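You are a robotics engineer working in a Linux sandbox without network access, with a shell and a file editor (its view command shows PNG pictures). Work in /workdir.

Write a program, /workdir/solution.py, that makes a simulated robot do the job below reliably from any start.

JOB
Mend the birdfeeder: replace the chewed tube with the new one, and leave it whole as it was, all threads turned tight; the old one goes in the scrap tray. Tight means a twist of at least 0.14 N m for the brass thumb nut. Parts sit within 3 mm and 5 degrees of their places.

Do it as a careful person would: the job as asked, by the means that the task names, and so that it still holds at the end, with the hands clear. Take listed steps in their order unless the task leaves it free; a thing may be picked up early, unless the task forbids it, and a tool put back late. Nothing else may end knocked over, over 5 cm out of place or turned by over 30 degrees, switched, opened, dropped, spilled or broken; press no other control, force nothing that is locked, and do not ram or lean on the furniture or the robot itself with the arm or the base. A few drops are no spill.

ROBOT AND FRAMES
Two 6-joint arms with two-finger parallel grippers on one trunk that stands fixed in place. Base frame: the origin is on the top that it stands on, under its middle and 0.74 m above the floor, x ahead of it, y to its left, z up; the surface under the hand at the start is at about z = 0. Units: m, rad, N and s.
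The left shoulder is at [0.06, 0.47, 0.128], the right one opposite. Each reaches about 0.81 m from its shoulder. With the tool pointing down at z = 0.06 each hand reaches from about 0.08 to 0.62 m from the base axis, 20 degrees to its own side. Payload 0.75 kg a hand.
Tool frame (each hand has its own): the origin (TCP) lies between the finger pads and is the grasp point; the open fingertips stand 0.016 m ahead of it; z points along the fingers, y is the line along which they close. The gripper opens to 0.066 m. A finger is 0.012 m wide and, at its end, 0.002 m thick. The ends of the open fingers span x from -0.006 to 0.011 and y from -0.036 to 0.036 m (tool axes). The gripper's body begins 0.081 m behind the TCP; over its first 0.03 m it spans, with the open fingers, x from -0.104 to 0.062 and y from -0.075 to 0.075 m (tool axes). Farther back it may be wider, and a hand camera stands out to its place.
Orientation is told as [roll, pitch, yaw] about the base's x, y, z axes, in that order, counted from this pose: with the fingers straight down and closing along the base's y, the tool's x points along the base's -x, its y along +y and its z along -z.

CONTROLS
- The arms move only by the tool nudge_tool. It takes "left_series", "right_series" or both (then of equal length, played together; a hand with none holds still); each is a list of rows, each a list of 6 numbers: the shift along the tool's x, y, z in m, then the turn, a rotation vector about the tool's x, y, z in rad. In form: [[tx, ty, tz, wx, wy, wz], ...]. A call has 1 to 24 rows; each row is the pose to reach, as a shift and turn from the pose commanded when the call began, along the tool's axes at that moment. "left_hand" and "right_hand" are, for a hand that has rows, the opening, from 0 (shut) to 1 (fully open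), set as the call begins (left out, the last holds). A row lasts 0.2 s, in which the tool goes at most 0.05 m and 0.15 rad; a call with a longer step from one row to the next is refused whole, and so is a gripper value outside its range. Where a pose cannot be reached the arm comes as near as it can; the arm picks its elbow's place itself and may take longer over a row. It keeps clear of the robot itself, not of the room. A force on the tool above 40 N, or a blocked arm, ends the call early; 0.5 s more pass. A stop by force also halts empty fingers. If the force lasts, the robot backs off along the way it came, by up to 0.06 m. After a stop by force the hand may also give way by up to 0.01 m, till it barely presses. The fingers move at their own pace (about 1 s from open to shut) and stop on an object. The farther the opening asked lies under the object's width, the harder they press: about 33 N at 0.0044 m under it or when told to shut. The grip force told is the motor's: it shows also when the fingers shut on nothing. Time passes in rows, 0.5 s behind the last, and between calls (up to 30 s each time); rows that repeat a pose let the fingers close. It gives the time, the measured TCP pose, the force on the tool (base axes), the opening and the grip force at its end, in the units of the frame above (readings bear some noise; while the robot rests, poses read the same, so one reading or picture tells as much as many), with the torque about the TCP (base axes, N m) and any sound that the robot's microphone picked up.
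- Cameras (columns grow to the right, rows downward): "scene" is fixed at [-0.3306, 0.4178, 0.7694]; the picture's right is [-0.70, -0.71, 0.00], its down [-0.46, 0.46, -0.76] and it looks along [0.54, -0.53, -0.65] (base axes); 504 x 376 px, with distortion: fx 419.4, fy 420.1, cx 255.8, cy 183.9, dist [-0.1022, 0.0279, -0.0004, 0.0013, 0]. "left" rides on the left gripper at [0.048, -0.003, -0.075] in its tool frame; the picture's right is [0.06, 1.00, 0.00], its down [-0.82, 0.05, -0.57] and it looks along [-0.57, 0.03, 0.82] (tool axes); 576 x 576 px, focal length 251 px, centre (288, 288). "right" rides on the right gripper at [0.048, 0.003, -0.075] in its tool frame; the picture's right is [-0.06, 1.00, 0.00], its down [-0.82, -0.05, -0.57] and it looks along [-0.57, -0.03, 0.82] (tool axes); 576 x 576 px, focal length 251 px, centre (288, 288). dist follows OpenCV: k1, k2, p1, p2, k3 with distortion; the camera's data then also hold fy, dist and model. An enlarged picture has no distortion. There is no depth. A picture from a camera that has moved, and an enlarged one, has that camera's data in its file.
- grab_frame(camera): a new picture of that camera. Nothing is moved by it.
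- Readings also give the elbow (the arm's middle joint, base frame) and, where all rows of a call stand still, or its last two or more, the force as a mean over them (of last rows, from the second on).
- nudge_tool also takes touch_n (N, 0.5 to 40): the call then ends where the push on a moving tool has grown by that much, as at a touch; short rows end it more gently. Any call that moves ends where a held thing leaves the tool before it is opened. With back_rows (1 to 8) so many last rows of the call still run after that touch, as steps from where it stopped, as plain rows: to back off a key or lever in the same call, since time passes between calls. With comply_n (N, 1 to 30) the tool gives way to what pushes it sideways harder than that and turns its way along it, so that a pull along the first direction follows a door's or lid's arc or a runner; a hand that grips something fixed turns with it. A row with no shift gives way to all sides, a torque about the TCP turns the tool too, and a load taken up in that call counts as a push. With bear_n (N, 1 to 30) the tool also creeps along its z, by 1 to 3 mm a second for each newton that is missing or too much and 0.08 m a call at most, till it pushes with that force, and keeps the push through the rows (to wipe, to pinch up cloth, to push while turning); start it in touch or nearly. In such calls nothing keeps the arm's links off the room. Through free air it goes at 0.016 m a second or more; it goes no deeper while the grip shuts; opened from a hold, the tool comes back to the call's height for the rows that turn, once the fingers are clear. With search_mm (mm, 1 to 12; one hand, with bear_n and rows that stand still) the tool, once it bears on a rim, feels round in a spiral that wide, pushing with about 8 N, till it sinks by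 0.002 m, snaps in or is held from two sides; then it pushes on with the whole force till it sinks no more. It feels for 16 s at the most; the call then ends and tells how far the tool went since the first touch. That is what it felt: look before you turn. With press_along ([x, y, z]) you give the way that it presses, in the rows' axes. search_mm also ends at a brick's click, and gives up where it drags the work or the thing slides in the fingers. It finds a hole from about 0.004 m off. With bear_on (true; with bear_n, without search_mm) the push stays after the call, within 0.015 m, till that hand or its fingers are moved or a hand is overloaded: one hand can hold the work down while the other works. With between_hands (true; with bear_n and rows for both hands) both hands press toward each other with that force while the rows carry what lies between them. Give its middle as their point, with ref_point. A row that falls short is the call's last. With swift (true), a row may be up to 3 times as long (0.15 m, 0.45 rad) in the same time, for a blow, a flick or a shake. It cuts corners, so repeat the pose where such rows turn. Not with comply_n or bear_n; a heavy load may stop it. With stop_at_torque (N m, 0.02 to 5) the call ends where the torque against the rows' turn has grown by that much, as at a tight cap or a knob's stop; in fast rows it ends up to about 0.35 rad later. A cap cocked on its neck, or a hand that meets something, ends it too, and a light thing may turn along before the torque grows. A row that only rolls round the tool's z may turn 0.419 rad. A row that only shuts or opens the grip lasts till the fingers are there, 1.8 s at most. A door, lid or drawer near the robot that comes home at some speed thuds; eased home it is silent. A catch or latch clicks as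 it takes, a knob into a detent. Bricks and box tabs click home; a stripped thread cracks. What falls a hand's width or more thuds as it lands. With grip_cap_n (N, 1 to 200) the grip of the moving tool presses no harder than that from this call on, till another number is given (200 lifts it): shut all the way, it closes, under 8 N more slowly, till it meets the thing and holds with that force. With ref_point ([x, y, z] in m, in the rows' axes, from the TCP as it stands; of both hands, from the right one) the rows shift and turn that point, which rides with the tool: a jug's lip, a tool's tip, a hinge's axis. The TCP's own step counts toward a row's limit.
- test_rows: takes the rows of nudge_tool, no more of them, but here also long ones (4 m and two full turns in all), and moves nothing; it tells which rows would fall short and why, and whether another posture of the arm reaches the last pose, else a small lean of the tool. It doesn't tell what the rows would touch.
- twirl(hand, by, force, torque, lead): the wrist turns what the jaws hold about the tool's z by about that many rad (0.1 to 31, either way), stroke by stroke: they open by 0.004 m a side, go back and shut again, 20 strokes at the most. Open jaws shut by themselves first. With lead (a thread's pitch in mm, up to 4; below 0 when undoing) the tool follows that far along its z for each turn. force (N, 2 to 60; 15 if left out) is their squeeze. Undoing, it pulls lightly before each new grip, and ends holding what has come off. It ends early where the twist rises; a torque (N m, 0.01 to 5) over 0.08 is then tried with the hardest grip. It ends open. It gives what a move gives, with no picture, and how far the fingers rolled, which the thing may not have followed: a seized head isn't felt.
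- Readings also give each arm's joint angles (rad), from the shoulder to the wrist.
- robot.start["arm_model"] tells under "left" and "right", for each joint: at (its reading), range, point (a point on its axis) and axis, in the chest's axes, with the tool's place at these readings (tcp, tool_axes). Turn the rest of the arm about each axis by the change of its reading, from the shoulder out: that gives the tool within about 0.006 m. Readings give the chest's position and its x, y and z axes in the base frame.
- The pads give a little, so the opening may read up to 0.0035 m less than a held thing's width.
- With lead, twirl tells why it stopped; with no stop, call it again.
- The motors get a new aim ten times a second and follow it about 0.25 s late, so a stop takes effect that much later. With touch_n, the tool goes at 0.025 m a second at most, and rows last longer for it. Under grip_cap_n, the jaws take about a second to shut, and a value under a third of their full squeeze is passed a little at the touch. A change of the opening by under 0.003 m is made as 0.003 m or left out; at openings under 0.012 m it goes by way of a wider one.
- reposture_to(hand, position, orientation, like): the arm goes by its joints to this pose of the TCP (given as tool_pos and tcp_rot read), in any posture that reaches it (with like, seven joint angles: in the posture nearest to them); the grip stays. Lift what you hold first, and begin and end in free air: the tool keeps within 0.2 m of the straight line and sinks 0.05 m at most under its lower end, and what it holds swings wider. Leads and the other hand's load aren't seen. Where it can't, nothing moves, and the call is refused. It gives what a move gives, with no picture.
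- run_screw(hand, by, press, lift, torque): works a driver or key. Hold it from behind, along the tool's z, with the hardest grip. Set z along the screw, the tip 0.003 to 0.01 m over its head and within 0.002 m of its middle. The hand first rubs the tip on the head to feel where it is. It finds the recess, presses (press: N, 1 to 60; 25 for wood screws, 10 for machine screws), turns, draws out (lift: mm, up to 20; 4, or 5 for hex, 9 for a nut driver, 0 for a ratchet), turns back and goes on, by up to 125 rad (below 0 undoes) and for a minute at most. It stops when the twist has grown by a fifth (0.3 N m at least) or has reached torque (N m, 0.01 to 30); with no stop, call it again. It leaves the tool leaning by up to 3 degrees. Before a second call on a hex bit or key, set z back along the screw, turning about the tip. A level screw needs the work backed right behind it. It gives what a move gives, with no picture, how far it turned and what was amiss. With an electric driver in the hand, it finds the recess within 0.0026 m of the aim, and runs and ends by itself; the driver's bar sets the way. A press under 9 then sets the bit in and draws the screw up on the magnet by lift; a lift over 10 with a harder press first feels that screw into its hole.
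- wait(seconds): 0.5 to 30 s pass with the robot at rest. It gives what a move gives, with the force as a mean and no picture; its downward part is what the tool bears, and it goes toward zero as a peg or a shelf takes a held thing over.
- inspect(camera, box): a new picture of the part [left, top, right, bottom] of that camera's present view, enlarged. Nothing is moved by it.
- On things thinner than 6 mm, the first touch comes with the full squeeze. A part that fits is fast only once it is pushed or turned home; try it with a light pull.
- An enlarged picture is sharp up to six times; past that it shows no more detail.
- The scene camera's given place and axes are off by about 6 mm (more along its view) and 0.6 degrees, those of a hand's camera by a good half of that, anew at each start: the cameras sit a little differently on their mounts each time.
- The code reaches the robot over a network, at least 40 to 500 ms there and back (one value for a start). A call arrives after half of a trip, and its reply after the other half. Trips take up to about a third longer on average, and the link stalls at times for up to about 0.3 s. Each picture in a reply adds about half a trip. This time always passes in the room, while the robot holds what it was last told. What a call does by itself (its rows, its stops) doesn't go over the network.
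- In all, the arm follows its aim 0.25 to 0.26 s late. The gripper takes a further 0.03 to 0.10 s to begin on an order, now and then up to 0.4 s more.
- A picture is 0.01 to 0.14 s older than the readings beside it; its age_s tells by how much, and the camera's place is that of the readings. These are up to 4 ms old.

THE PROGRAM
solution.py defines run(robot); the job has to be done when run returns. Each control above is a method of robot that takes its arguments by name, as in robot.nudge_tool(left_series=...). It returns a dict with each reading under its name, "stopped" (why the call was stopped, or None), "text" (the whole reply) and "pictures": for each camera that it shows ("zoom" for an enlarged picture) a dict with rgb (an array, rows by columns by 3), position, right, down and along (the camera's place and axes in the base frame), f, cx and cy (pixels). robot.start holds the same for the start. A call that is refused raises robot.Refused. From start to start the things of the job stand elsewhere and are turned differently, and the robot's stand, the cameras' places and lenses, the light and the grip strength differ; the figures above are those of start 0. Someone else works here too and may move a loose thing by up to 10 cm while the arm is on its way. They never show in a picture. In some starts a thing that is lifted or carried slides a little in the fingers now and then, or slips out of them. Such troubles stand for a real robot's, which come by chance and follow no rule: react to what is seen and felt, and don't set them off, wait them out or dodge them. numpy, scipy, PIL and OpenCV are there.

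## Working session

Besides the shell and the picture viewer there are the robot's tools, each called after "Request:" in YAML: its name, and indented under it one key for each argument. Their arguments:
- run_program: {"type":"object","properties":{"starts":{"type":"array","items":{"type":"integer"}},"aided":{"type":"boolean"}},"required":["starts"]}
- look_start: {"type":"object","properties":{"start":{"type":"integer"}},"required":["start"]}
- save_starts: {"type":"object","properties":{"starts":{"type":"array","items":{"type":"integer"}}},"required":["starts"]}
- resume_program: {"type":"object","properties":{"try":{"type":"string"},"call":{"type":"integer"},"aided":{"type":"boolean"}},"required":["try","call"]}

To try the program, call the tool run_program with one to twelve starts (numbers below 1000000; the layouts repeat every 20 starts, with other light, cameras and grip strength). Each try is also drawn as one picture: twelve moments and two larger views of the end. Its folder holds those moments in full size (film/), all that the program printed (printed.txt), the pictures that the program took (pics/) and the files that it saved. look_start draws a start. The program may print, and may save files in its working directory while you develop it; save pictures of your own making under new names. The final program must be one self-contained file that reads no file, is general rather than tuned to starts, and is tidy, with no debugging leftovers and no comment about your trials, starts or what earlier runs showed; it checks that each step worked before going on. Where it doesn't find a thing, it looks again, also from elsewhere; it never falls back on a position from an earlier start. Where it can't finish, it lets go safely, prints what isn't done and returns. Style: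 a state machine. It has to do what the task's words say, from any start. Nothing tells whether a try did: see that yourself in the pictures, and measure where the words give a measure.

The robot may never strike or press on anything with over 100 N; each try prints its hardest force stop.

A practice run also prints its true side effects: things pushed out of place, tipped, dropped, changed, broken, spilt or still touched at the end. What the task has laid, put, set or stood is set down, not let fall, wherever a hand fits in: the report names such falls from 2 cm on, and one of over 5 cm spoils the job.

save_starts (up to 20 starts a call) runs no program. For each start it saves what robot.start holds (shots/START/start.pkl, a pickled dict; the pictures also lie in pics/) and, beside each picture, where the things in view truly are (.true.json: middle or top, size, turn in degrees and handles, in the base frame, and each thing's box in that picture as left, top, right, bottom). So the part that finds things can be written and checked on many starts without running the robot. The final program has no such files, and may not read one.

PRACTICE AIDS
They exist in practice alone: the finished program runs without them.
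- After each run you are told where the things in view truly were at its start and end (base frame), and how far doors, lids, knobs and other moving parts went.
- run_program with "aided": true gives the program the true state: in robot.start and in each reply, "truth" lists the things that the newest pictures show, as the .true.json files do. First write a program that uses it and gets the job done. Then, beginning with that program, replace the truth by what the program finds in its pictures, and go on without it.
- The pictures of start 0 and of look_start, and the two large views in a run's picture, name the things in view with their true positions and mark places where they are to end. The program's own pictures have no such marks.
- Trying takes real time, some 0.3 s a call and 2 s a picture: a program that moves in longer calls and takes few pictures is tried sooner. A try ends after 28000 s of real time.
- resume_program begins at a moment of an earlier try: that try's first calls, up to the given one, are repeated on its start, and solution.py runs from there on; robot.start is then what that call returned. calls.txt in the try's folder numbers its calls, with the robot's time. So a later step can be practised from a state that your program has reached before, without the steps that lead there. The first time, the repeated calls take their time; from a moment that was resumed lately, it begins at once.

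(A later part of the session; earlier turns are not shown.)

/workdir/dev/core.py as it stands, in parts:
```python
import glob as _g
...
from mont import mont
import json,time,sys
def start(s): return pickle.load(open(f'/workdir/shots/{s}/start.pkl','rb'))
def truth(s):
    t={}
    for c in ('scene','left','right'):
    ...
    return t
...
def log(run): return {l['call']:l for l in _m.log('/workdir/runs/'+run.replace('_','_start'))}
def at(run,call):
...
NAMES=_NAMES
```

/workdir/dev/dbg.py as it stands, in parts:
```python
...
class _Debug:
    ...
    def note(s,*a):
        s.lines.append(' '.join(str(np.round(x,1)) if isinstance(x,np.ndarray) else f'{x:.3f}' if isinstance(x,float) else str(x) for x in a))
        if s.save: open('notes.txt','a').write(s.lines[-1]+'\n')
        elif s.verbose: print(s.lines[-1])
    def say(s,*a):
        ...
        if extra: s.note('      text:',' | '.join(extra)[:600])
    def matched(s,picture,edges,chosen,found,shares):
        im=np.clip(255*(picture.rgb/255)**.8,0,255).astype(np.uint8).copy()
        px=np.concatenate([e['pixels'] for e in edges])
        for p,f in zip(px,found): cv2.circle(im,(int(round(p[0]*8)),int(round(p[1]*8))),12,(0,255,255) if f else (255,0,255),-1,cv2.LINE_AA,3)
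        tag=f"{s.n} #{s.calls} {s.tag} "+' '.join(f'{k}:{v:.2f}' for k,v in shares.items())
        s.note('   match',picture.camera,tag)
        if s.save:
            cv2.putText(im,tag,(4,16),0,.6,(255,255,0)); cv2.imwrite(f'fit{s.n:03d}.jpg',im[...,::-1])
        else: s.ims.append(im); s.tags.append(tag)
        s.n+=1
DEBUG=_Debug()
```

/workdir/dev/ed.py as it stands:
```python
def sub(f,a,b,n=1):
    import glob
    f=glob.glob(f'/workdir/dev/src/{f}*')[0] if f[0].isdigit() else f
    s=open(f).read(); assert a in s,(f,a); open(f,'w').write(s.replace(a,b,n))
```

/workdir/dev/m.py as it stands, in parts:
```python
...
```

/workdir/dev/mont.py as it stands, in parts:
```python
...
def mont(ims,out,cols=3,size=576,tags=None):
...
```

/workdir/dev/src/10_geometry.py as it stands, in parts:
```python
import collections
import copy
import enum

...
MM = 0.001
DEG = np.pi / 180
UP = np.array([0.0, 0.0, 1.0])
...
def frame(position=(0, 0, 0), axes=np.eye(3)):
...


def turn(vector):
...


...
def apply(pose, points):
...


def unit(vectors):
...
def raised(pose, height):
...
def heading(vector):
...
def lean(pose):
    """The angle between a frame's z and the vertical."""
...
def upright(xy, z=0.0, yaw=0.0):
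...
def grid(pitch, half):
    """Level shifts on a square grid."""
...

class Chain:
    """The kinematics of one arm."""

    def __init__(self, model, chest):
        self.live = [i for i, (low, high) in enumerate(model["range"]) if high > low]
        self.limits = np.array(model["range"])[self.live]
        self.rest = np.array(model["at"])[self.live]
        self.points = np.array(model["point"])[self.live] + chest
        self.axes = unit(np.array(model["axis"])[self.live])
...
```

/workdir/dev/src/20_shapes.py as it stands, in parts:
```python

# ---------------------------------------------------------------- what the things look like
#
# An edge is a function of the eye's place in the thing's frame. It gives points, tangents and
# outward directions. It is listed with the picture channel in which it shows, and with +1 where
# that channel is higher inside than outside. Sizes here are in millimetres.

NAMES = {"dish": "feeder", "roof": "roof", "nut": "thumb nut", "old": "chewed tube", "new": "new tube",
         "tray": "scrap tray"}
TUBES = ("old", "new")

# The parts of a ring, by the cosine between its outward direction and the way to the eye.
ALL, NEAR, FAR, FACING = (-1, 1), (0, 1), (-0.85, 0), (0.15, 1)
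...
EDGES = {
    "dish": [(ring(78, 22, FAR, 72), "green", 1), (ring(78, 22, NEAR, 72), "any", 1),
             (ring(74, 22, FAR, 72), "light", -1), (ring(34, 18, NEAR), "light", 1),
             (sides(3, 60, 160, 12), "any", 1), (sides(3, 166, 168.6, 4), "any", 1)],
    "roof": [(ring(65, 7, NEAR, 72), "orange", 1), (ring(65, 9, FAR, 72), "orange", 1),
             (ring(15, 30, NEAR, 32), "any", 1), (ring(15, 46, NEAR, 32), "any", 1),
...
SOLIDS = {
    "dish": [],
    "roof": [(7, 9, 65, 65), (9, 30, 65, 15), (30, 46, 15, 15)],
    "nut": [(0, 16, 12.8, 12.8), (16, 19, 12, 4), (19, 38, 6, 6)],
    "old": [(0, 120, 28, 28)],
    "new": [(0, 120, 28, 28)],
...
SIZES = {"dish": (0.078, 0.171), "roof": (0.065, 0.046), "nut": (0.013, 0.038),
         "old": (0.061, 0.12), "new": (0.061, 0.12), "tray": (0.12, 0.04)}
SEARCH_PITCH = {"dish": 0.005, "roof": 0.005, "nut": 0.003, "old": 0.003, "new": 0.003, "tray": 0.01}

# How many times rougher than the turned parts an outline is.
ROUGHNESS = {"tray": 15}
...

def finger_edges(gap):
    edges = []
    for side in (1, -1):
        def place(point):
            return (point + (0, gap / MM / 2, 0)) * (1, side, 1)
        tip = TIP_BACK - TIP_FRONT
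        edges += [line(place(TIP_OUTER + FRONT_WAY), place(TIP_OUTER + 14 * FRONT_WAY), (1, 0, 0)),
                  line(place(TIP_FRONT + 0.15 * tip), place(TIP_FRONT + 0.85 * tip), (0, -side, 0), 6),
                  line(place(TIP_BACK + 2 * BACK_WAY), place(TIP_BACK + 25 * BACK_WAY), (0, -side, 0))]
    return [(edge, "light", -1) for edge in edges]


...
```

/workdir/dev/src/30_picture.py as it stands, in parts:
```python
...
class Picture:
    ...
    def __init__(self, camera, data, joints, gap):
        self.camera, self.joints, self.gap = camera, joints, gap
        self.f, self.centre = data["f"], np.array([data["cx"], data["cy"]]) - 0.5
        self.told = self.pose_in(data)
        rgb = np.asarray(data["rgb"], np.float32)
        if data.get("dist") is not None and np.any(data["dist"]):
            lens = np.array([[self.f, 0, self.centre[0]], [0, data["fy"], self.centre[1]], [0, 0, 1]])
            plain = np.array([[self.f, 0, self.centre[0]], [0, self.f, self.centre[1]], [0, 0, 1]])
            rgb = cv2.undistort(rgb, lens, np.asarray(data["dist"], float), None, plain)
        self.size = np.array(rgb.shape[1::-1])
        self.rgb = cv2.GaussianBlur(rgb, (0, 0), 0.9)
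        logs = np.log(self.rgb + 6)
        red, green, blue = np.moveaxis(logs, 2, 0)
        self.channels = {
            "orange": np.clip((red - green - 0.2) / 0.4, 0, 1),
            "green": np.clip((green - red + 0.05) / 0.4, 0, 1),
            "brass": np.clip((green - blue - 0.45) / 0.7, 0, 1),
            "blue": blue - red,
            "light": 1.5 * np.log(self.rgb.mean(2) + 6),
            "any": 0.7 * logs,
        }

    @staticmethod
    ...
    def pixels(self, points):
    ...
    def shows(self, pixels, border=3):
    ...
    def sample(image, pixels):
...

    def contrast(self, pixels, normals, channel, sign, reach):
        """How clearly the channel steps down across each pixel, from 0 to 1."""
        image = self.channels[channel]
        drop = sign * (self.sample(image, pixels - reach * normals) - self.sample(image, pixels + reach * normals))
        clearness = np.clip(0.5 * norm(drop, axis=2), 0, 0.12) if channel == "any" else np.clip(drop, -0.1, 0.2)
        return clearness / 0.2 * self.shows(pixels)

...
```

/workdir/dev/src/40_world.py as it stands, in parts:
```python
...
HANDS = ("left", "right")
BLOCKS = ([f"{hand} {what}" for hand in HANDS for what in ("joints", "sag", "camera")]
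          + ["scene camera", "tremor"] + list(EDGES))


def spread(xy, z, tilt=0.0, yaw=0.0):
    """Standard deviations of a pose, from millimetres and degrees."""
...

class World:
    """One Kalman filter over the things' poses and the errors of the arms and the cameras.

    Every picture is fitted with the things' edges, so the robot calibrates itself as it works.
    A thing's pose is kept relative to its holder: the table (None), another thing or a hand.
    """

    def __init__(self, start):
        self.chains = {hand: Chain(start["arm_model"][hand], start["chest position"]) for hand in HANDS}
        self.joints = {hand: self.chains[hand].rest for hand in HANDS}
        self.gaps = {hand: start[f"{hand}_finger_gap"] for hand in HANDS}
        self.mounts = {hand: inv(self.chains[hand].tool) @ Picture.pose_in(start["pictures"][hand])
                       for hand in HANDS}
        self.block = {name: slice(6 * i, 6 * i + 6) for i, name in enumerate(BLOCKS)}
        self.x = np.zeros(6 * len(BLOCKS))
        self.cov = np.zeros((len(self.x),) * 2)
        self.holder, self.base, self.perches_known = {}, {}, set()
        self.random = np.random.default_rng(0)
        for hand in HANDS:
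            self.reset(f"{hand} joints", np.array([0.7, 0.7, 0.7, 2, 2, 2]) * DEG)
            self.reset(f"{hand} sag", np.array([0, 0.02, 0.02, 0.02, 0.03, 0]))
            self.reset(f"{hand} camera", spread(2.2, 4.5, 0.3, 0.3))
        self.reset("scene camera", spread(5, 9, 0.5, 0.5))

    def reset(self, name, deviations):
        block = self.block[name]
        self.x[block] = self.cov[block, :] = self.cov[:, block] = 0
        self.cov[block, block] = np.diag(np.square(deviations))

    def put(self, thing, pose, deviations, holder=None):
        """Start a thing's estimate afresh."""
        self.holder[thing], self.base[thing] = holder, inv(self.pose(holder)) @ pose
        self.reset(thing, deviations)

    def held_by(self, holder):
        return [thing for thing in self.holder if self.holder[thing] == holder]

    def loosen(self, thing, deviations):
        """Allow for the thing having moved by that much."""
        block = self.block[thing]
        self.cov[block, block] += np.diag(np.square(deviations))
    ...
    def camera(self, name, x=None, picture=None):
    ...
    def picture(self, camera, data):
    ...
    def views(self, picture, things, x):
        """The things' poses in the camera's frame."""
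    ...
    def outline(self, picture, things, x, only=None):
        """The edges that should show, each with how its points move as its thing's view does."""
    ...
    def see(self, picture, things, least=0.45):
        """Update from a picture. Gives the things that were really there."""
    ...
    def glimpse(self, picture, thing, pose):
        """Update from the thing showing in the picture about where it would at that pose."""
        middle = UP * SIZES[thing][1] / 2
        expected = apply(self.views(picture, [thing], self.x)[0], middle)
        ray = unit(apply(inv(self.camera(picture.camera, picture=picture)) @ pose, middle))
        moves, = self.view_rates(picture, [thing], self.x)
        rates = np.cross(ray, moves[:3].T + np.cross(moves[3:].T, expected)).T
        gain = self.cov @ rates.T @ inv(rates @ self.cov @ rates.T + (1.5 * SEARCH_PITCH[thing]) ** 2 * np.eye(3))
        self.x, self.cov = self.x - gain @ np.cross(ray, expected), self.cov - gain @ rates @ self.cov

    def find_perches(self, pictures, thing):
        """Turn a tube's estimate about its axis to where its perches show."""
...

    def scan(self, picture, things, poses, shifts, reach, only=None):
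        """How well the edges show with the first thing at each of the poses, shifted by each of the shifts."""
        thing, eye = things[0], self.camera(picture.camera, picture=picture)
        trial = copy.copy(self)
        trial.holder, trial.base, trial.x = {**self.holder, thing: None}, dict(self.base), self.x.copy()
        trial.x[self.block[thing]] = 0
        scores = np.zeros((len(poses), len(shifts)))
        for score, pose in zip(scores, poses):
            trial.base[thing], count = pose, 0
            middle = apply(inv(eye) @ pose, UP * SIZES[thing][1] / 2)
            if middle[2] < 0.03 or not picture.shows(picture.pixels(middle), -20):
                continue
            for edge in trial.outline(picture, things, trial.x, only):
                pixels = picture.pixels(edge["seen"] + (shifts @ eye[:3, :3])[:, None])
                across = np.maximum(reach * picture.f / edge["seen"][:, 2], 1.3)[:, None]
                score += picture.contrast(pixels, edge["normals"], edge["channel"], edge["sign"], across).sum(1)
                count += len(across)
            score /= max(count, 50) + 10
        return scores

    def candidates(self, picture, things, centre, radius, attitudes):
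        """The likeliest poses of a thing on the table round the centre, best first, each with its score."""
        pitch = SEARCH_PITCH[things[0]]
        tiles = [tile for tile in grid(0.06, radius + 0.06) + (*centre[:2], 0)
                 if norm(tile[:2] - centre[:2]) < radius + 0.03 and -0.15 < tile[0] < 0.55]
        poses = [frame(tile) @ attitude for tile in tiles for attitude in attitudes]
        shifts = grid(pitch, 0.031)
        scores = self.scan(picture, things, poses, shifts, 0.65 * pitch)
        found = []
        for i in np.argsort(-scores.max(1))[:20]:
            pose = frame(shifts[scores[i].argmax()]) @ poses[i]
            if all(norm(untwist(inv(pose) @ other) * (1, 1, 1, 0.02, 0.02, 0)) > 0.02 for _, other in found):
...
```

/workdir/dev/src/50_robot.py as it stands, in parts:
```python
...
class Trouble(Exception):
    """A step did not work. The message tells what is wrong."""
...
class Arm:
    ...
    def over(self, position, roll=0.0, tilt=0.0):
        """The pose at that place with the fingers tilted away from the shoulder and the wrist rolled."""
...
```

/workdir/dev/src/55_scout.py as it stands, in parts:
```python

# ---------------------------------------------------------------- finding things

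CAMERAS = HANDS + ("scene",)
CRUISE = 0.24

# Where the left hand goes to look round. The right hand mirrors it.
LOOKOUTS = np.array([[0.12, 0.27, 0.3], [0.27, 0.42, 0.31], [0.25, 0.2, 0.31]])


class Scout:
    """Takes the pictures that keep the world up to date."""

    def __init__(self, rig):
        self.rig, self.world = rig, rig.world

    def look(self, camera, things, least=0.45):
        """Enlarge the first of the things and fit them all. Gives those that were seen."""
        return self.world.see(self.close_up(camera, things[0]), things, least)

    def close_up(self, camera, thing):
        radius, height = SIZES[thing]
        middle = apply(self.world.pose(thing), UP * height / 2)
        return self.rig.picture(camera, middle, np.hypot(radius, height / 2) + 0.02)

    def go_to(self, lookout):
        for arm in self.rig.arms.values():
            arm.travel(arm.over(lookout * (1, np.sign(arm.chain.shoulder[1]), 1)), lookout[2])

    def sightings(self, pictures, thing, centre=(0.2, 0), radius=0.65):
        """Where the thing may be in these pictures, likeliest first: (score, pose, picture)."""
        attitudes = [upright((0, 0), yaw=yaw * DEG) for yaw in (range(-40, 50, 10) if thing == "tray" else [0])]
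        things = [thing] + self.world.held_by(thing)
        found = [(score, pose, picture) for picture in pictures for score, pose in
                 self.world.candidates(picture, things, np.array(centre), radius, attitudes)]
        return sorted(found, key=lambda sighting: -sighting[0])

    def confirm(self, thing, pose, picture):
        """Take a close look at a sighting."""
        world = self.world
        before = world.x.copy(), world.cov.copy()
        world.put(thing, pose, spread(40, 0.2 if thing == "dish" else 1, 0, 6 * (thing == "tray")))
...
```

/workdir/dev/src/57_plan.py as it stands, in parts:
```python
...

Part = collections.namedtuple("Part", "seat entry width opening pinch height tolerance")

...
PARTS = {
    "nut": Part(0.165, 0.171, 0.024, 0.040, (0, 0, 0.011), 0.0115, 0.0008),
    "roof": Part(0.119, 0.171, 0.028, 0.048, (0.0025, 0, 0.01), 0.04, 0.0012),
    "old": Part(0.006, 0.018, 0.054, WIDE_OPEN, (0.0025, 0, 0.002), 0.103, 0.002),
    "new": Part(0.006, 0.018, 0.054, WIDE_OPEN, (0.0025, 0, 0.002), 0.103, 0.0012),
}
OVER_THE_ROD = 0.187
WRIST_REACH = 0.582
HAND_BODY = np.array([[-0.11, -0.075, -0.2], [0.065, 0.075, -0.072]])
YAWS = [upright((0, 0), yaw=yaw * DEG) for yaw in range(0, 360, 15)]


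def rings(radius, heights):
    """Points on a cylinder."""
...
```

Request:
run_program:
  starts: [0,1,4,6,9,13,19]
  aided: true

```text
start 0: the program ran to its end; ended at 494 s after 269 calls; force stops 0; side effects: bf chewed is still touched; bf chewed was dropped, not set down; bf tube was dropped, not set down; bf nut was dropped, not set down; bf roof was dropped, not set down; picture: runs/019_start0/film.png
truly, at the start (base frame, m): new tube middle [0.173, 0.26, 0.06], turned -116.0 degrees; feeder roof middle [0.15, 0.03, 0.142], turned -90.0 degrees; brass thumb nut middle [0.15, 0.03, 0.184], turned -90.0 degrees; chewed tube middle [0.15, 0.03, 0.066], turned -90.0 degrees; scrap top [0.15, -0.24, 0.004], turned -90.0 degrees; bird seed carton middle [0.53, 0.4, 0.095], turned -78.0 degrees; feeder dish middle [0.15, 0.03, 0.086], turned -90.0 degrees; feeder leaflet middle [0.462, -0.042, 0.133], turned -73.0 degrees; scrap tray middle [0.15, -0.24, 0.02], turned -90.0 degrees
truly, at the end (base frame, m): new tube middle [0.07, 0.225, 0.027], turned 176.0 degrees; feeder roof middle [0.254, 0.089, 0.032], turned -85.0 degrees; brass thumb nut middle [0.214, 0.136, 0.013], turned -60.0 degrees; chewed tube middle [0.074, -0.068, 0.038], turned 171.0 degrees; scrap top [0.15, -0.24, 0.004], turned -90.0 degrees; scrap tray middle [0.15, -0.24, 0.02], turned -90.0 degrees; feeder dish middle [0.149, 0.031, 0.086], turned -89.0 degrees
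0.24 nut:[212, 144, 13] y-65.0 t90
0.31 roof:[254, 89, 32] y-85.0 t14
0.63 old:[74, -68, 38] y171.0 t80
0.49 new:[70, 225, 27] y176.0 t90
Not done: probe

start 1: the program ran to its end; ended at 420 s after 260 calls; force stops 3, the hardest at 40 N; side effects: bf chewed is still touched; bf chewed was dropped, not set down; picture: runs/019_start1/film.png
truly, at the start (base frame, m): new tube middle [0.239, 0.269, 0.06], turned 43.0 degrees; feeder roof middle [0.15, 0.08, 0.142], turned -90.0 degrees; brass thumb nut middle [0.15, 0.08, 0.184], turned -90.0 degrees; chewed tube middle [0.15, 0.08, 0.066], turned -90.0 degrees; scrap top [0.15, -0.19, 0.004], turned -90.0 degrees; feeder leaflet middle [0.441, 0.068, 0.133], turned -94.0 degrees; bird seed carton middle [0.53, 0.45, 0.095], turned -78.0 degrees; feeder dish middle [0.15, 0.08, 0.086], turned -90.0 degrees; scrap tray middle [0.15, -0.19, 0.02], turned -90.0 degrees
truly, at the end (base frame, m): new tube middle [0.269, 0.136, 0.027], turned -9.0 degrees; feeder roof middle [0.262, 0.267, 0.023], turned -55.0 degrees; brass thumb nut middle [0.18, 0.162, 0.013], turned 127.0 degrees; chewed tube middle [0.165, -0.007, 0.23], turned -100.0 degrees; scrap top [0.15, -0.19, 0.004], turned -90.0 degrees; scrap tray middle [0.15, -0.19, 0.02], turned -90.0 degrees; feeder dish middle [0.15, 0.078, 0.086], turned -89.0 degrees; feeder leaflet middle [0.441, 0.068, 0.133], turned -94.0 degrees
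0.32 nut:[180, 162, 13] y127.0 t90
0.56 roof:[262, 267, 23] y-55.0 t0
0.42 old:[151, -33, 60] y-96.0 t0
REACH: the new tube is not where it was
LIFT: the left hand was stopped: stopped in row 13 (left hand): the force on the tool passed its limit at 40 N (the readings are from after the stop) (hand on the other arm); the commanded pose is now the measured one
RECOVER: the left hand was stopped: stopped in row 7 (left hand): the force on the tool passed its limit at 40 N (the readings are from after the stop) (hand on the other arm); the commanded pose is now the measured one
RECOVER: the left hand was stopped: stopped in row 8 (left hand): the force on the tool passed its limit at 40 N (the readings are from after the stop) (hand on the other arm); the commanded pose is now the measured one
RECOVER: the left hand fell short of its goal
RECOVER: the left hand cannot reach its goal
RECOVER: the left hand cannot reach its goal
RECOVER: the left hand cannot reach its goal
RECOVER: the left hand cannot reach its goal
RECOVER: the left hand cannot reach its goal
RECOVER: the left hand cannot reach its goal
RECOVER: the left hand cannot reach its goal
RECOVER: the left hand cannot reach its goal
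WITHDRAW: the left hand cannot reach its goal
Not done: probe

start 4: the program ran to its end; ended at 398 s after 272 calls; force stops 0; side effects: bf chewed was dropped, not set down; bf nut was dropped, not set down; bf roof was dropped, not set down; bf tube was dropped, not set down; picture: runs/019_start4/film.png
truly, at the start (base frame, m): new tube middle [0.107, -0.271, 0.06], turned 69.0 degrees; feeder roof middle [0.15, -0.03, 0.142], turned 90.0 degrees; brass thumb nut middle [0.15, -0.03, 0.184], turned 90.0 degrees; chewed tube middle [0.15, -0.03, 0.066], turned 90.0 degrees; scrap top [0.15, 0.24, 0.004], turned 90.0 degrees; feeder dish middle [0.15, -0.03, 0.086], turned 90.0 degrees; scrap tray middle [0.15, 0.24, 0.02], turned 90.0 degrees
truly, at the end (base frame, m): new tube middle [0.006, -0.299, 0.027], turned 153.0 degrees; feeder roof middle [0.237, -0.277, 0.023], turned 65.0 degrees; brass thumb nut middle [0.24, -0.068, 0.013], turned -88.0 degrees; chewed tube middle [0.246, 0.031, 0.027], turned 16.0 degrees; scrap top [0.15, 0.24, 0.004], turned 90.0 degrees; bird seed carton middle [-0.23, -0.4, 0.095], turned 102.0 degrees; scrap tray middle [0.15, 0.24, 0.02], turned 90.0 degrees; feeder dish middle [0.15, -0.031, 0.086], turned 91.0 degrees
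0.53 nut:[240, -68, 13] y-88.0 t90
0.65 roof:[237, -277, 23] y65.0 t0
0.63 old:[246, 31, 27] y16.0 t90
0.56 new:[6, -299, 27] y153.0 t90
Not done: probe

start 6: the program ran to its end; ended at 341 s after 198 calls; force stops 0; side effects: none; picture: runs/019_start6/film.png
truly, at the start (base frame, m): new tube middle [0.209, 0.198, 0.06], turned -42.0 degrees; feeder roof middle [0.15, 0.03, 0.142], turned -90.0 degrees; brass thumb nut middle [0.15, 0.03, 0.184], turned -90.0 degrees; chewed tube middle [0.15, 0.03, 0.066], turned -90.0 degrees; scrap top [0.15, -0.24, 0.004], turned -90.0 degrees; feeder leaflet middle [0.45, -0.056, 0.133], turned -74.0 degrees; feeder dish middle [0.15, 0.03, 0.086], turned -90.0 degrees; scrap tray middle [0.15, -0.24, 0.02], turned -90.0 degrees; bird seed carton middle [0.53, 0.4, 0.095], turned -78.0 degrees
truly, at the end (base frame, m): 
0.35 nut:[201, 157, 13] y3.0 t90
0.14 roof:[176, 68, 209] y-82.0 t0
Not done: probe

start 9: the program ran to its end; ended at 412 s after 268 calls; force stops 0; side effects: bf chewed was dropped, not set down; bf roof was dropped, not set down; bf nut was dropped, not set down; picture: runs/019_start9/film.png
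truly, at the start (base frame, m): new tube middle [0.08, 0.189, 0.06], turned 158.0 degrees; feeder roof middle [0.15, 0.03, 0.142], turned -90.0 degrees; brass thumb nut middle [0.15, 0.03, 0.184], turned -90.0 degrees; chewed tube middle [0.15, 0.03, 0.066], turned -90.0 degrees; scrap top [0.15, -0.24, 0.004], turned -90.0 degrees; feeder leaflet middle [0.429, 0.028, 0.133], turned -94.0 degrees; feeder dish middle [0.15, 0.03, 0.086], turned -90.0 degrees; scrap tray middle [0.15, -0.24, 0.02], turned -90.0 degrees; bird seed carton middle [0.53, 0.4, 0.095], turned -78.0 degrees
truly, at the end (base frame, m): new tube middle [0.118, 0.261, 0.027], turned 88.0 degrees; feeder roof middle [0.179, 0.156, 0.028], turned -70.0 degrees; brass thumb nut middle [0.254, 0.092, 0.013], turned -29.0 degrees; chewed tube middle [0.082, -0.08, 0.027], turned -147.0 degrees; scrap top [0.15, -0.24, 0.004], turned -90.0 degrees; bird seed carton middle [0.53, 0.4, 0.095], turned -78.0 degrees; scrap tray middle [0.15, -0.24, 0.02], turned -90.0 degrees
0.40 nut:[254, 92, 13] y-29.0 t90
0.43 roof:[179, 156, 28] y-70.0 t11
0.68 old:[82, -80, 27] y-147.0 t90
REACH: the new tube is not where it was
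REACH: there is no way to carry the new tube
REACH: there is no way to carry the new tube
REACH: there is no way to carry the new tube
REACH: there is no way to carry the new tube
REACH: there is no way to carry the new tube
REACH: there is no way to carry the new tube
REACH: there is no way to carry the new tube
REACH: there is no way to carry the new tube
REACH: there is no way to carry the new tube
REACH: there is no way to carry the new tube
REACH: there is no way to carry the new tube
REACH: there is no way to carry the new tube
Not done: probe

start 13: the program ran to its end; ended at 412 s after 274 calls; force stops 0; side effects: bf chewed is still touched; bf chewed was dropped, not set down; bf roof was dropped, not set down; bf nut was dropped, not set down; bf tube was dropped, not set down; picture: runs/019_start13/film.png
truly, at the start (base frame, m): new tube middle [0.16, 0.242, 0.06], turned -53.0 degrees; feeder roof middle [0.15, 0.03, 0.142], turned -90.0 degrees; brass thumb nut middle [0.15, 0.03, 0.184], turned -90.0 degrees; chewed tube middle [0.15, 0.03, 0.066], turned -90.0 degrees; scrap top [0.15, -0.24, 0.004], turned -90.0 degrees; feeder leaflet middle [0.423, -0.095, 0.133], turned -102.0 degrees; feeder dish middle [0.15, 0.03, 0.086], turned -90.0 degrees; scrap tray middle [0.15, -0.24, 0.02], turned -90.0 degrees
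truly, at the end (base frame, m): new tube middle [0.159, 0.214, 0.06], turned -58.0 degrees; feeder roof middle [0.232, 0.118, 0.029], turned -76.0 degrees; brass thumb nut middle [0.24, 0.29, 0.013], turned -81.0 degrees; chewed tube middle [0.105, 0.036, 0.047], turned 142.0 degrees; scrap top [0.15, -0.24, 0.004], turned -90.0 degrees; scrap tray middle [0.15, -0.24, 0.02], turned -90.0 degrees; feeder dish middle [0.151, 0.029, 0.086], turned -90.0 degrees; feeder leaflet middle [0.423, -0.095, 0.133], turned -102.0 degrees
0.67 nut:[240, 290, 13] y-81.0 t90
0.34 roof:[232, 118, 29] y-76.0 t12
0.50 old:[105, 36, 47] y142.0 t95
0.13 new:[159, 214, 60] y-58.0 t0
Not done: probe

start 19: the program ran to its end; ended at 383 s after 265 calls; force stops 0; side effects: bf chewed was dropped, not set down; bf roof was dropped, not set down; bf tube was dropped, not set down; bf nut was dropped, not set down; picture: runs/019_start19/film.png
truly, at the start (base frame, m): new tube middle [0.274, -0.235, 0.06], turned 134.0 degrees; feeder roof middle [0.15, -0.03, 0.142], turned 90.0 degrees; brass thumb nut middle [0.15, -0.03, 0.184], turned 90.0 degrees; chewed tube middle [0.15, -0.03, 0.066], turned 90.0 degrees; scrap top [0.15, 0.24, 0.004], turned 90.0 degrees; feeder dish middle [0.15, -0.03, 0.086], turned 90.0 degrees; scrap tray middle [0.15, 0.24, 0.02], turned 90.0 degrees
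truly, at the end (base frame, m): new tube middle [0.265, -0.018, 0.027], turned -157.0 degrees; feeder roof middle [0.005, -0.271, 0.027], turned 148.0 degrees; brass thumb nut middle [0.03, -0.15, 0.013], turned -65.0 degrees; chewed tube middle [0.24, 0.108, 0.027], turned 134.0 degrees; scrap top [0.15, 0.24, 0.004], turned 90.0 degrees; feeder dish middle [0.15, -0.029, 0.086], turned 91.0 degrees; scrap tray middle [0.15, 0.24, 0.02], turned 90.0 degrees; feeder leaflet middle [-0.185, -0.067, 0.133], turned 99.0 degrees
0.19 nut:[30, -150, 13] y-65.0 t90
0.42 roof:[5, -271, 27] y148.0 t144
0.47 old:[240, 108, 27] y134.0 t90
0.35 new:[265, -18, 27] y-157.0 t90
Not done: probe
```

```bash
cd /workdir/dev; cat > z1.py <<'EOF'
from core import *
ims=[];tags=[]
for t in ('nut','roof','old','new'):
  for s in (0,1,4,6,9,13,19):
    L=[l for l in log(f'019_{s}').values() if l['tag']=='ZOOM3 '+t]
    ims.append(L[0]['pic']['rgb'] if L else np.zeros((50,50,3),np.uint8)); tags.append(f'{s} {t}')
mont(ims,'/workdir/pics/m.png',7,230,tags)
EOF
python3 z1.py; tail -c 700 /workdir/runs/019_start6/notes.txt | cut -c1-200; grep -A8 '== CARRY roof' /workdir/runs/019_start6/notes.txt | cut -c1-220
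```

```text
l -0.027 F [-0.6, -0.8, -1.2] T [0.04, -0.02, 0.04] gap 66.1 0.000 
#190 t334.3 nudge_tool right {'right_series': 15} p [ 269.8 -419.1  310.3] roll -0.005 F [0.0, -0.7, -1.3] T [0.02, 0.01, -0.01] gap 66.1 0.100 
#191 grab_frame {'camera': 'left'}
#192 grab_frame {'camera': 'right'}
#193 grab_frame {'camera': 'scene'}
#194 inspect {'camera': 'left', 'box': [0, 0, 286, 286]}
#195 inspect {'camera': 'right', 'box': [261, 0, 576, 315]}
#196 inspect {'camera': 'scene', 'box': [193, 98, 294, 199]}
#197 t340.5 nudge_tool left {'left_series': 15} p [153.7 145.8 298.7] roll -0.028 F [-1.4, 3.1, -4.9] T [-0.21, -0.01, 0.01] gap 66.1 0.000 
#198 inspect {'camera': 'left', 'box': [175, 192, 397, 415]}
== CARRY roof >None c175 t307 est [152.6  28.9 208.8] y0 t0.4 dish [152.2  28.9] roof:[149, 26, 209] y-88.0 t0 dish:[149, 27, 86] y-89.0 t0
#176 t310.0 nudge_tool left {'left_series': 5} p [180.9  68.4 236.2] roll 0.056 F [2.2, -6.1, 2.9] T [0.23, 0.12, 0.01] gap 28.1 33.100 
#177 t312.0 nudge_tool left {'left_hand': 1.0, 'left_series': 6} p [220.4 126.4 237.2] roll -0.094 F [1.0, 0.5, -0.8] T [0.06, 0.06, -0.03] gap 66.1 0.100 
      text: heard: thud
#179 grab_frame {'camera': 'left'}
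#180 grab_frame {'camera': 'right'}
#181 inspect {'camera': 'left', 'box': [0, 101, 438, 540]}
#182 inspect {'camera': 'right', 'box': [209, 322, 366, 479]}
#183 t321.8 nudge_tool left {'left_series': 13} p [120.9 268.2 301.2] roll -0.029 F [0.1, -0.1, -2.4] T [-0.28, -0.03, -0.01] gap 66.1 0.000 
```

View /workdir/pics/m.png

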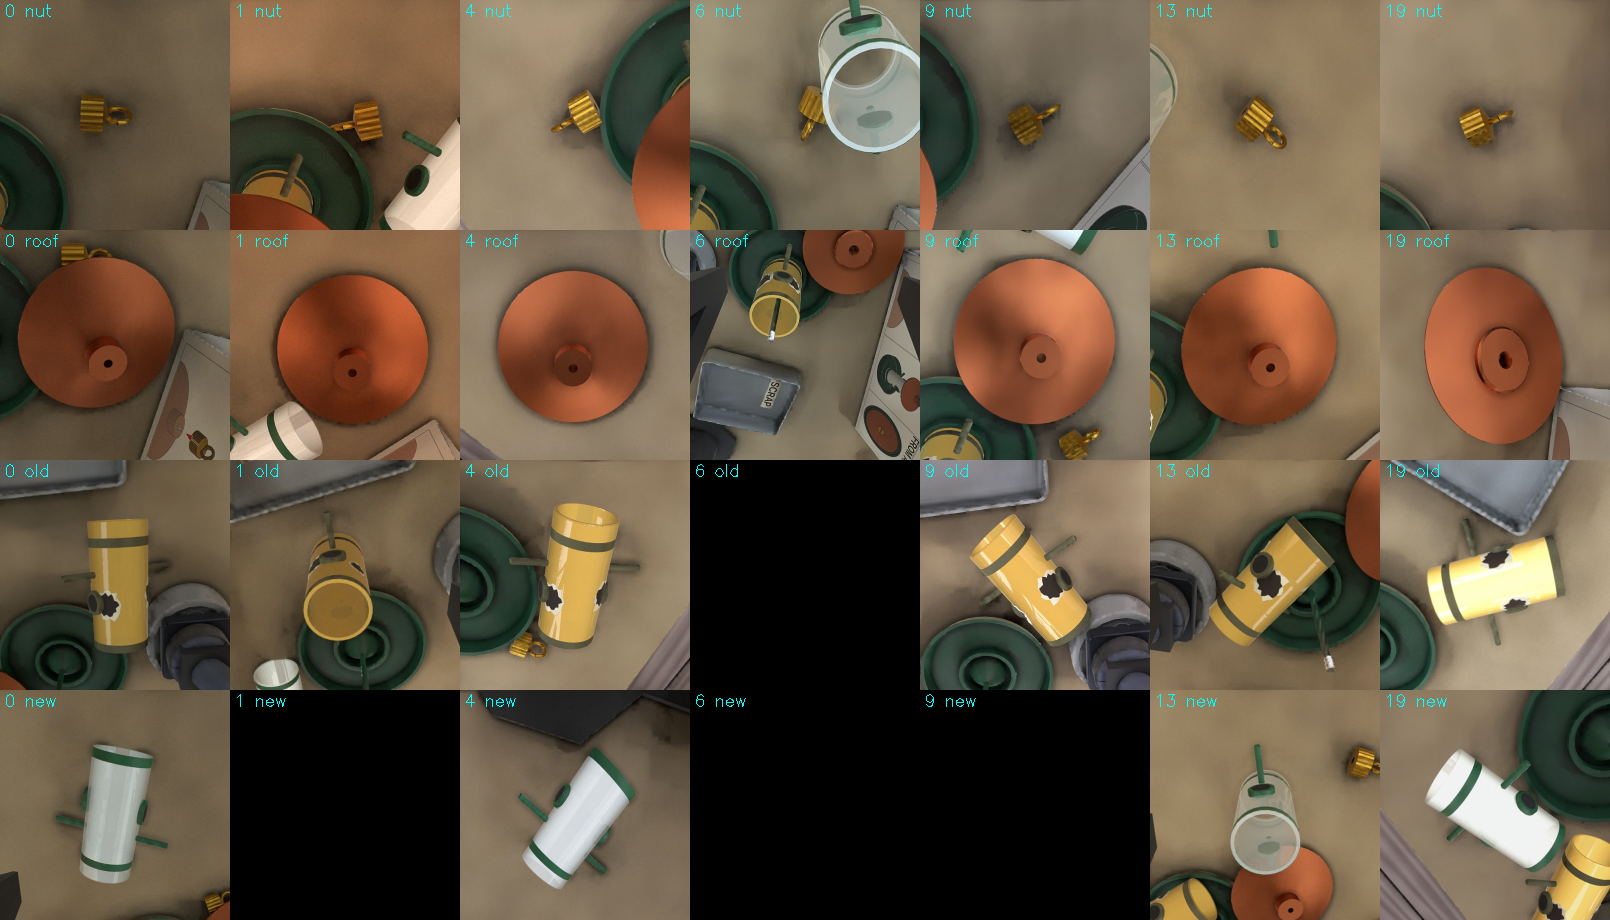

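```bash
cd /workdir/dev; cat > col3.py <<'EOF'
from core import *
for s in range(20):
    st=start(s); T=truth(s); w=World(st); o=f'{s:2d}'
    for cam in ('scene',):
        p=w.picture(cam,st['pictures'][cam]); C=inv(w.camera(cam,picture=p))
        for k,pts in(('new',[(0,0,.04),(0,0,-.025),(0,0,.03)]),('old',[(0,0,-.03),(0,0,-.035),(0,0,-.025)]),('nut',[(0,0,-.012)]),('roof',[(-.03,.03,0)]),('table',[(0,0,0),(.05,0,0),(-.05,0,0)])):
            c=[.15,.13*np.sign(T[NAMES['tray']]['centre'][1]),0] if k=='table' else T.get(NAMES[k],{}).get('centre')
            if c is None: o+=' '*18; continue
            px=p.pixels(apply(C,np.array(c)+pts)); r,g,b=np.median(np.log(p.sample(p.rgb,px[None])[0]+6),0)
            o+=f' | {k} {r-g:5.2f} {g-b:5.2f}'
    print(o)
EOF
python3 col3.py
```

```text
 0 | new  0.03  0.10 | old  0.26  0.46 | nut  0.53  1.36 | roof  0.65  0.53 | table  0.16  0.26
 1 | new  0.07  0.15 | old  0.16  0.28 | nut  0.30  0.83 | roof  0.66  0.55 | table  0.11  0.19
 2 | new  0.04  0.11 | old  0.39  0.53 | nut  0.35  1.01 | roof  0.57  0.44 | table  0.18  0.24
 3 | new -0.06  0.10 | old  0.11  0.33 | nut  0.39  1.13 | roof  0.59  0.51 | table  0.19  0.24
 4 | new -0.03  0.06 | old  0.58  0.43 | nut  0.52  0.46 | roof  0.48  0.35 | table  0.01  0.01
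 5 | new  0.01  0.11 | old  0.19  0.27 | nut  0.49  1.67 | roof  0.67  0.55 | table  0.16  0.27
 6 | new -0.00  0.06 | old  0.59  0.53 | nut  0.44  0.55 | roof  0.33  0.29 | table  0.13  0.22
 7 | new -0.00  0.06 | old  0.17  0.48 | nut  0.34  0.67 | roof  0.61  0.50 | table  0.16  0.40
 8 | new  0.09  0.16 | old  0.27  0.54 | nut  0.34  0.60 | roof  0.34  0.30 | table  0.06  0.07
 9 | new  0.05  0.05 | old  0.27  0.67 | nut  0.30  0.76 | roof  0.52  0.32 | table  0.20  0.21
10 | new  0.04  0.09 | old  0.28  0.68 | nut  0.58  0.50 | roof  0.66  0.48 | table  0.24  0.26
11 | new -0.04  0.02 | old  0.21  0.61 | nut  0.58  0.44 | roof  0.58  0.39 | table  0.19  0.18
12 | new -0.00  0.10 | old  0.11  0.27 | nut  0.30  1.17 | roof  0.60  0.48 | table  0.12  0.24
13 | new  0.04  0.13 | old  0.29  0.76 | nut  0.39  1.24 | roof  0.60  0.49 | table  0.19  0.28
14 | new -0.03  0.03 | old  0.07  0.34 | nut  0.26  1.03 | roof  0.58  0.47 | table  0.15  0.22
15 | new  0.05  0.14 | old  0.17  0.29 | nut  0.31  0.90 | roof  0.67  0.57 | table  0.18  0.31
16 | new  0.18  0.20 | old  0.22  0.56 | nut  0.23  0.30 | roof  0.61  0.46 | table  0.05  0.06
17 | new  0.01  0.09 | old  0.05  0.24 | nut  0.34  1.16 | roof  0.62  0.50 | table  0.18  0.39
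18 | new  0.03  0.09 | old  0.19  0.33 | nut  0.32  0.76 | roof  0.63  0.48 | table  0.18  0.27
19 | new  0.00  0.04 | old  0.17  0.64 | nut  0.96  1.29 | roof  0.56  0.41 | table -0.01 -0.06
```

```bash
cd /workdir/dev; cp -r src src_v1; cat > p1.py <<'EOF'
from ed import sub
sub('10','import collections\nimport copy','import collections\nimport contextlib\nimport copy')
sub('10','''class Chain:''','''YAWS = [upright((0, 0), yaw=yaw * DEG) for yaw in range(0, 360, 15)]


class Chain:''')
sub('20','''# How many times rougher''','''# Each part's colour: the bounds of log(red / green) and of log(green / blue), and the heights on its axis that show it.
COLOURS = {
    "roof": ((0.4, 0.2), (2.0, 2.0), (9, 20, 30)),
    "nut": ((0.1, 0.65), (0.7, 3.0), (3, 7, 10, 14, 23, 31, 35)),
    "old": ((-0.05, 0.42), (0.48, 1.15), (30, 40, 50, 90, 100)),
    "new": ((-0.15, -0.1), (0.22, 0.28), (30, 40, 50, 90, 100)),
}

# How many times rougher''')
sub('20','''def finger_edges(gap):''','''def middle_of(thing, pose):
    return apply(pose, UP * SIZES[thing][1] / 2)


def tipped(thing, angle):
    """The pose of a part that rests over the origin, tipped by that angle about its x."""
    radius = SOLIDS[thing][0][2] * MM
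    return frame(np.sin(angle) * np.array([0, SIZES[thing][1] / 2, radius]), turn((angle, 0, 0)))


def lying(pose):
    return lean(pose) > 45 * DEG


def finger_edges(gap):''')
sub('30','''            "any": 0.7 * logs,
''','''            "any": 0.7 * logs,
            "hue": np.dstack([red - green, green - blue]),
''')
sub('30','''    def contrast(''','''    def coloured(self, low, high):
        """1 on and just round the pixels whose hue lies within the bounds, 0 elsewhere."""
        width = 2 * int(self.f / 150) + 1
        return cv2.dilate(cv2.inRange(self.channels["hue"], low, high), np.ones((width, width))) / np.float32(255)

    def contrast(''')
sub('40','''BLOCKS = ([f"{hand} {what}" for hand in HANDS for what in ("joints", "sag", "camera")]
          + ["scene camera", "tremor"] + list(EDGES))
''','')
sub('40','''class World:''','''ARM_ERRORS = {"joints": np.array([0.7, 0.7, 0.7, 2, 2, 2]) * DEG, "sag": np.array([0, 0.02, 0.02, 0.02, 0.03, 0]),
              "camera": spread(2.2, 4.5, 0.3, 0.3)}
ERRORS = {**{f"{hand} {what}": ARM_ERRORS[what] for hand in HANDS for what in ARM_ERRORS},
          "scene camera": spread(5, 9, 0.5, 0.5)}
BLOCKS = [*ERRORS, "tremor", *EDGES]


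class World:''')
sub('40','''        self.holder, self.base, self.perches_known = {}, {}, set()
        self.random = np.random.default_rng(0)
        for hand in HANDS:
            self.reset(f"{hand} joints", np.array([0.7, 0.7, 0.7, 2, 2, 2]) * DEG)
            self.reset(f"{hand} sag", np.array([0, 0.02, 0.02, 0.02, 0.03, 0]))
            self.reset(f"{hand} camera", spread(2.2, 4.5, 0.3, 0.3))
        self.reset("scene camera", spread(5, 9, 0.5, 0.5))
''','''        self.random = np.random.default_rng(0)
        self.forget()

    def forget(self):
        self.holder, self.base, self.perches_known = {}, {}, set()
        for name in BLOCKS:
            self.reset(name, ERRORS.get(name, np.zeros(6)))

    def doubt(self, share):
        """Allow for what was learnt of the arms and cameras being partly wrong."""
        for name, deviations in ERRORS.items():
            self.loosen(name, share * deviations)

    def trial(self):
        """A copy in which to try out a guess."""
        trial = copy.copy(self)
        for name in ("x", "cov", "holder", "base", "perches_known"):
            setattr(trial, name, getattr(self, name).copy())
        return trial

    def adopt(self, trial):
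        vars(self).update(vars(trial))
''')
sub('40','''        middle = UP * SIZES[thing][1] / 2
        expected = apply(self.views(picture, [thing], self.x)[0], middle)
        ray = unit(apply(inv(self.camera(picture.camera, picture=picture)) @ pose, middle))
''','''        expected = middle_of(thing, self.views(picture, [thing], self.x)[0])
        ray = unit(middle_of(thing, inv(self.camera(picture.camera, picture=picture)) @ pose))
''')
s=open('src/40_world.py').read(); s=s[:s.index('    def scan(')]+'''    def scan(self, picture, things, poses, shifts, reach, only=None):
        """How well edges and colour agree with the first thing at each of the poses, shifted by each of the shifts."""
        thing, eye = things[0], self.camera(picture.camera, picture=picture)
        shifts = (shifts @ eye[:3, :3])[:, None]
        *bounds, heights = COLOURS.get(thing, ((-9, -9), (9, 9), (0,)))
        coloured = picture.coloured(*bounds)
        trial, scores = self.trial(), np.zeros((len(poses), len(shifts)))
        for score, pose in zip(scores, poses):
            middle = middle_of(thing, inv(eye) @ pose)
            if middle[2] < 0.03 or not picture.shows(picture.pixels(middle), -20):
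                continue
            spots = apply(inv(eye) @ pose, np.outer(heights, UP) * MM)
            tint = picture.sample(coloured, picture.pixels(spots + shifts)).mean(1)
            if tint.max() < 0.3:
                continue
            trial.put(thing, pose, np.zeros(6))
            trial.perches_known, count = set(TUBES) if lying(pose) else set(), 0
            for edge in trial.outline(picture, things, trial.x, only):
                across = np.maximum(reach * picture.f / edge["seen"][:, 2], 1.3)[:, None]
                score += picture.contrast(picture.pixels(edge["seen"] + shifts), edge["normals"],
                                          edge["channel"], edge["sign"], across).sum(1)
                count += len(across)
            score *= tint / (max(count, 50) + 10)
        return scores

    def candidates(self, picture, thing, poses, half):
        """Each of the poses, shifted by up to that much to where it fits best, with its score. The best come first."""
        shifts = grid(SEARCH_PITCH[thing], half)
        scores = self.scan(picture, [thing] + self.held_by(thing), poses, shifts, 0.65 * SEARCH_PITCH[thing])
        return [(scores[i].max(), frame(shifts[scores[i].argmax()]) @ poses[i]) for i in np.argsort(-scores.max(1))]
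'''
open('src/40_world.py','w').write(s)

plan=open('src/57_plan.py').read()
parts=plan[plan.index('Part = coll'):plan.index('OVER_THE_ROD = ')]
sub('57',parts,'')
sub('57','YAWS = [upright((0, 0), yaw=yaw * DEG) for yaw in range(0, 360, 15)]\n','')
sub('20','# The parts of a ring,',"# The parts of a ring,")
sub('20','''# ---------------------------------------------------------------- what the things look like''','''# ---------------------------------------------------------------- the things

NAMES = {"dish": "feeder", "roof": "roof", "nut": "thumb nut", "old": "chewed tube", "new": "new tube",
         "tray": "scrap tray"}
TUBES = ("old", "new")

# Where each part has to end, in the order in which they get there.
PLACES = {"old": "tray", "new": "dish", "roof": "dish", "nut": "dish"}

'''+parts+'''

# ---------------------------------------------------------------- what the things look like''')
sub('20','''in millimetres.

NAMES = {"dish": "feeder", "roof": "roof", "nut": "thumb nut", "old": "chewed tube", "new": "new tube",
         "tray": "scrap tray"}
TUBES = ("old", "new")
''','''in millimetres.
''')

open('src/55_scout.py','w').write('''

# ---------------------------------------------------------------- finding things

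CAMERAS = HANDS + ("scene",)
TILE = 0.06
LEAST_SCORE = {"dish": 0.5, "roof": 0.35, "nut": 0.25, "old": 0.28, "new": 0.28, "tray": 0.55}

# Where the left hand goes to look round. The right hand mirrors it.
LOOKOUTS = np.array([[0.12, 0.27, 0.3], [0.27, 0.42, 0.31], [0.25, 0.2, 0.31], [0.03, 0.28, 0.3], [0.22, 0.58, 0.31]])


def attitudes(thing):
    """The ways in which a thing may rest."""
    if thing == "tray":
        return [upright((0, 0), yaw=yaw * DEG) for yaw in range(-40, 50, 10)]
    return [np.eye(4)] + [spin @ tipped(thing, 90 * DEG) for spin in YAWS if thing in ("nut", *TUBES)]


def leeway(thing, pose):
    """How far from a sighting a thing may be. A part may rest on another thing's rim."""
    if thing not in PARTS:
        return spread(40, 0.2) if thing == "dish" else spread(40, 1, 0, 6)
    height, tilt = (2, 3) if thing == "nut" else (7, 7)
    if lying(pose):
        return np.array([40 * MM, height * MM, 40 * MM, tilt * DEG, 8 * DEG, 0])
    return spread(40, height, tilt)


class Scout:
    """Takes the pictures that keep the world up to date."""

    def __init__(self, rig):
        self.rig, self.world = rig, rig.world

    def look(self, camera, things, least=0.45):
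        """Enlarge the first of the things and fit them all. Gives those that were seen."""
        return self.world.see(self.close_up(camera, things[0], self.world.pose(things[0])), things, least)

    def close_up(self, camera, thing, pose):
        radius, height = SIZES[thing]
        return self.rig.picture(camera, middle_of(thing, pose), np.hypot(radius, height / 2) + 0.02)

    def go_to(self, lookout, arms=None):
        for arm in arms or self.rig.arms.values():
            arm.visit(arm.over(lookout * (1, arm.side, 1)), lookout[2])

    def sightings(self, pictures, thing):
        """The likeliest places of the thing in each of these pictures, best first: (pose, picture)."""
        tiles = [tile for tile in grid(TILE, 0.7) if -0.15 < tile[0] < 0.55]
        poses = [frame(tile) @ attitude for tile in tiles for attitude in attitudes(thing)]
        if thing in PARTS:
            poses.append(raised(self.world.pose("dish"), PARTS[thing].seat))
        found = []
        for picture in pictures:
            places = []
            for score, pose in self.world.candidates(picture, thing, poses, 0.52 * TILE):
                if score > LEAST_SCORE[thing] and all(norm(middle_of(thing, pose) - other) > 0.04 for other in places):
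                    places.append(middle_of(thing, pose))
                    found.append((score, pose, picture))
        found.sort(key=lambda sighting: -sighting[0])
        DEBUG.sighted(thing, found)
        return [sighting[1:] for sighting in found]

    def examine(self, thing, pose, camera):
        """Enlarge a sighting. Gives the world as it is if the thing is there, or None."""
        picture = self.close_up(camera, thing, pose)
        poses = [pose] + [upright(middle_of(thing, pose)) @ attitude for attitude in attitudes(thing)]
        for score, pose in self.world.candidates(picture, thing, poses, SIZES[thing][0] / 2 + 0.01)[:2]:
            DEBUG.sighted(thing, [(score, pose, picture)])
            trial = self.world.trial()
            trial.put(thing, pose, leeway(thing, pose))
            trial.perches_known.discard(thing)
            trial.glimpse(picture, thing, pose)
            if score > LEAST_SCORE[thing] and thing in trial.see(picture, [thing] + trial.held_by(thing), 0.55):
                if thing in TUBES:
                    trial.find_perches([picture], thing)
                return trial
        return None

    def confirm(self, thing, trial, camera):
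        """See a part from a second place, which tells it from a picture of one: from above, or by another camera."""
        middle = middle_of(thing, trial.pose(thing))
        arm = min(self.rig.arms.values(), key=lambda arm: norm(arm.chain.shoulder - middle))
        way, before = (middle - arm.chain.shoulder)[:2], arm.pose
        above = arm.chain.shoulder[:2] + unit(way) * np.clip(norm(way) - 0.06, 0.18, 0.33)
        arm.visit(arm.over(np.r_[max(above[0], 0.05), above[1], 0.31]), 0.3)
        try:
            return any(trial.see(self.close_up(other, thing, trial.pose(thing)), [thing], 0.55)
                       for other in [arm.hand] + [name for name in CAMERAS if name not in (arm.hand, camera)])
        finally:
            arm.visit(before, 0.3)

    def find(self, thing):
        """Search the whole table, from one lookout after the other."""
        for lookout in LOOKOUTS:
            self.go_to(lookout)
            for pose, picture in self.sightings([self.rig.picture(camera) for camera in CAMERAS], thing)[:5]:
                trial = self.examine(thing, pose, picture.camera)
                if trial and (thing not in PARTS or self.confirm(thing, trial, picture.camera)):
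                    return self.world.adopt(trial)
        raise Trouble(f"the {NAMES[thing]} cannot be found")
''')
sub('dbg.py','''    def matched(''','''    def sighted(s,thing,found):
        for score,pose,picture in found[:5]: s.note('   sighting',thing,picture.camera,float(score),middle_of(thing,pose)*1e3,f'lean {lean(pose)/DEG:.0f} to {heading(pose[:,2])/DEG:.0f}')
    def matched(''')
sub('dbg.py','''        if s.save:
            cv2.putText''','''        if s.save:
            cv2.putText''')
EOF
python3 p1.py
cat > f1.py <<'EOF'
from core import *
def world_at(run,call):
    w,p,T=at(run,call); w.random=np.random.default_rng(0); return w,p,T
ims=[];tags=[]
for t in sys.argv[1].split(','):
  for s in map(int,sys.argv[2].split(',')):
    run=f'019_{s}'; L=log(run)
    calls=lambda tag:[c for c,l in L.items() if l['tag']==f'{tag} {t}']
    if not calls('ZOOM3') or (s,t)==(6,'roof'): continue
    w,pz,T=world_at(run,calls('ZOOM3')[0]); C=np.array(T[NAMES[t]]['centre']); w.holder[t]=None
    sc=Scout(type('R',(),dict(world=w))); 
    pics=[world_at(run,c)[1] for c in calls('WHOLE1')+calls('WHOLE2')[-1:]]
    zoom={p.camera:p for p in [world_at(run,c)[1] for c in calls('ZOOM1')+calls('ZOOM2')[-1:]]}
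    got=[]; DEBUG.sighted=lambda th,f: got.append(f); t0=time.time(); sc.sightings(pics,t)
    o=f"{t} {s} t{T[NAMES[t]]['tilt']} {time.time()-t0:.0f}s "+' '.join(f"{p.camera[0]}{x:.2f}{'*' if norm(middle_of(t,P)-C)<.035 else ''}" for x,P,p in got[0][:6])
    sc.close_up=lambda c,th,P: zoom[c]; done=set()
    for x,P,p in got[0][:6]:
        if norm(middle_of(t,P)-C)<.035 and p.camera not in done:
            done.add(p.camera); tr=sc.examine(t,P,p.camera); o+=f' | {p.camera[0]} {got[-1][0][0]:.2f} '+DEBUG.tags[-1].split(':')[-1]
            if tr:
                ok=tr.see(pz,[t],.55); Q=tr.pose(t)
                o+=f" {DEBUG.tags[-1].split(':')[-1]} e{np.round((middle_of(t,Q)-C)*1e3).astype(int)} {lean(Q)/DEG:.0f}/{heading(Q[:,2])/DEG:.0f}"
            if len(done)==1: ims.append(DEBUG.ims[-1]); tags.append(f'{s} {t}')
    print(o,flush=True); log.cache_clear(); DEBUG.ims.clear()
pickle.dump((ims,tags),open(f'/tmp/f1_{sys.argv[1]}.pkl','wb'))
EOF
export OMP_NUM_THREADS=1 OPENBLAS_NUM_THREADS=1; (python3 f1.py nut,roof,old 0,1,4,6,9,13,19 > /tmp/a.txt 2>&1 &  python3 f1.py new 0,4,13,19 > /tmp/b.txt 2>&1; wait); cat /tmp/a.txt /tmp/b.txt | cut -c1-220
```

```text
Still running in the background as job /tmp/bash_jobs.1000/06ff3e9e136f (pid 5400).
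```

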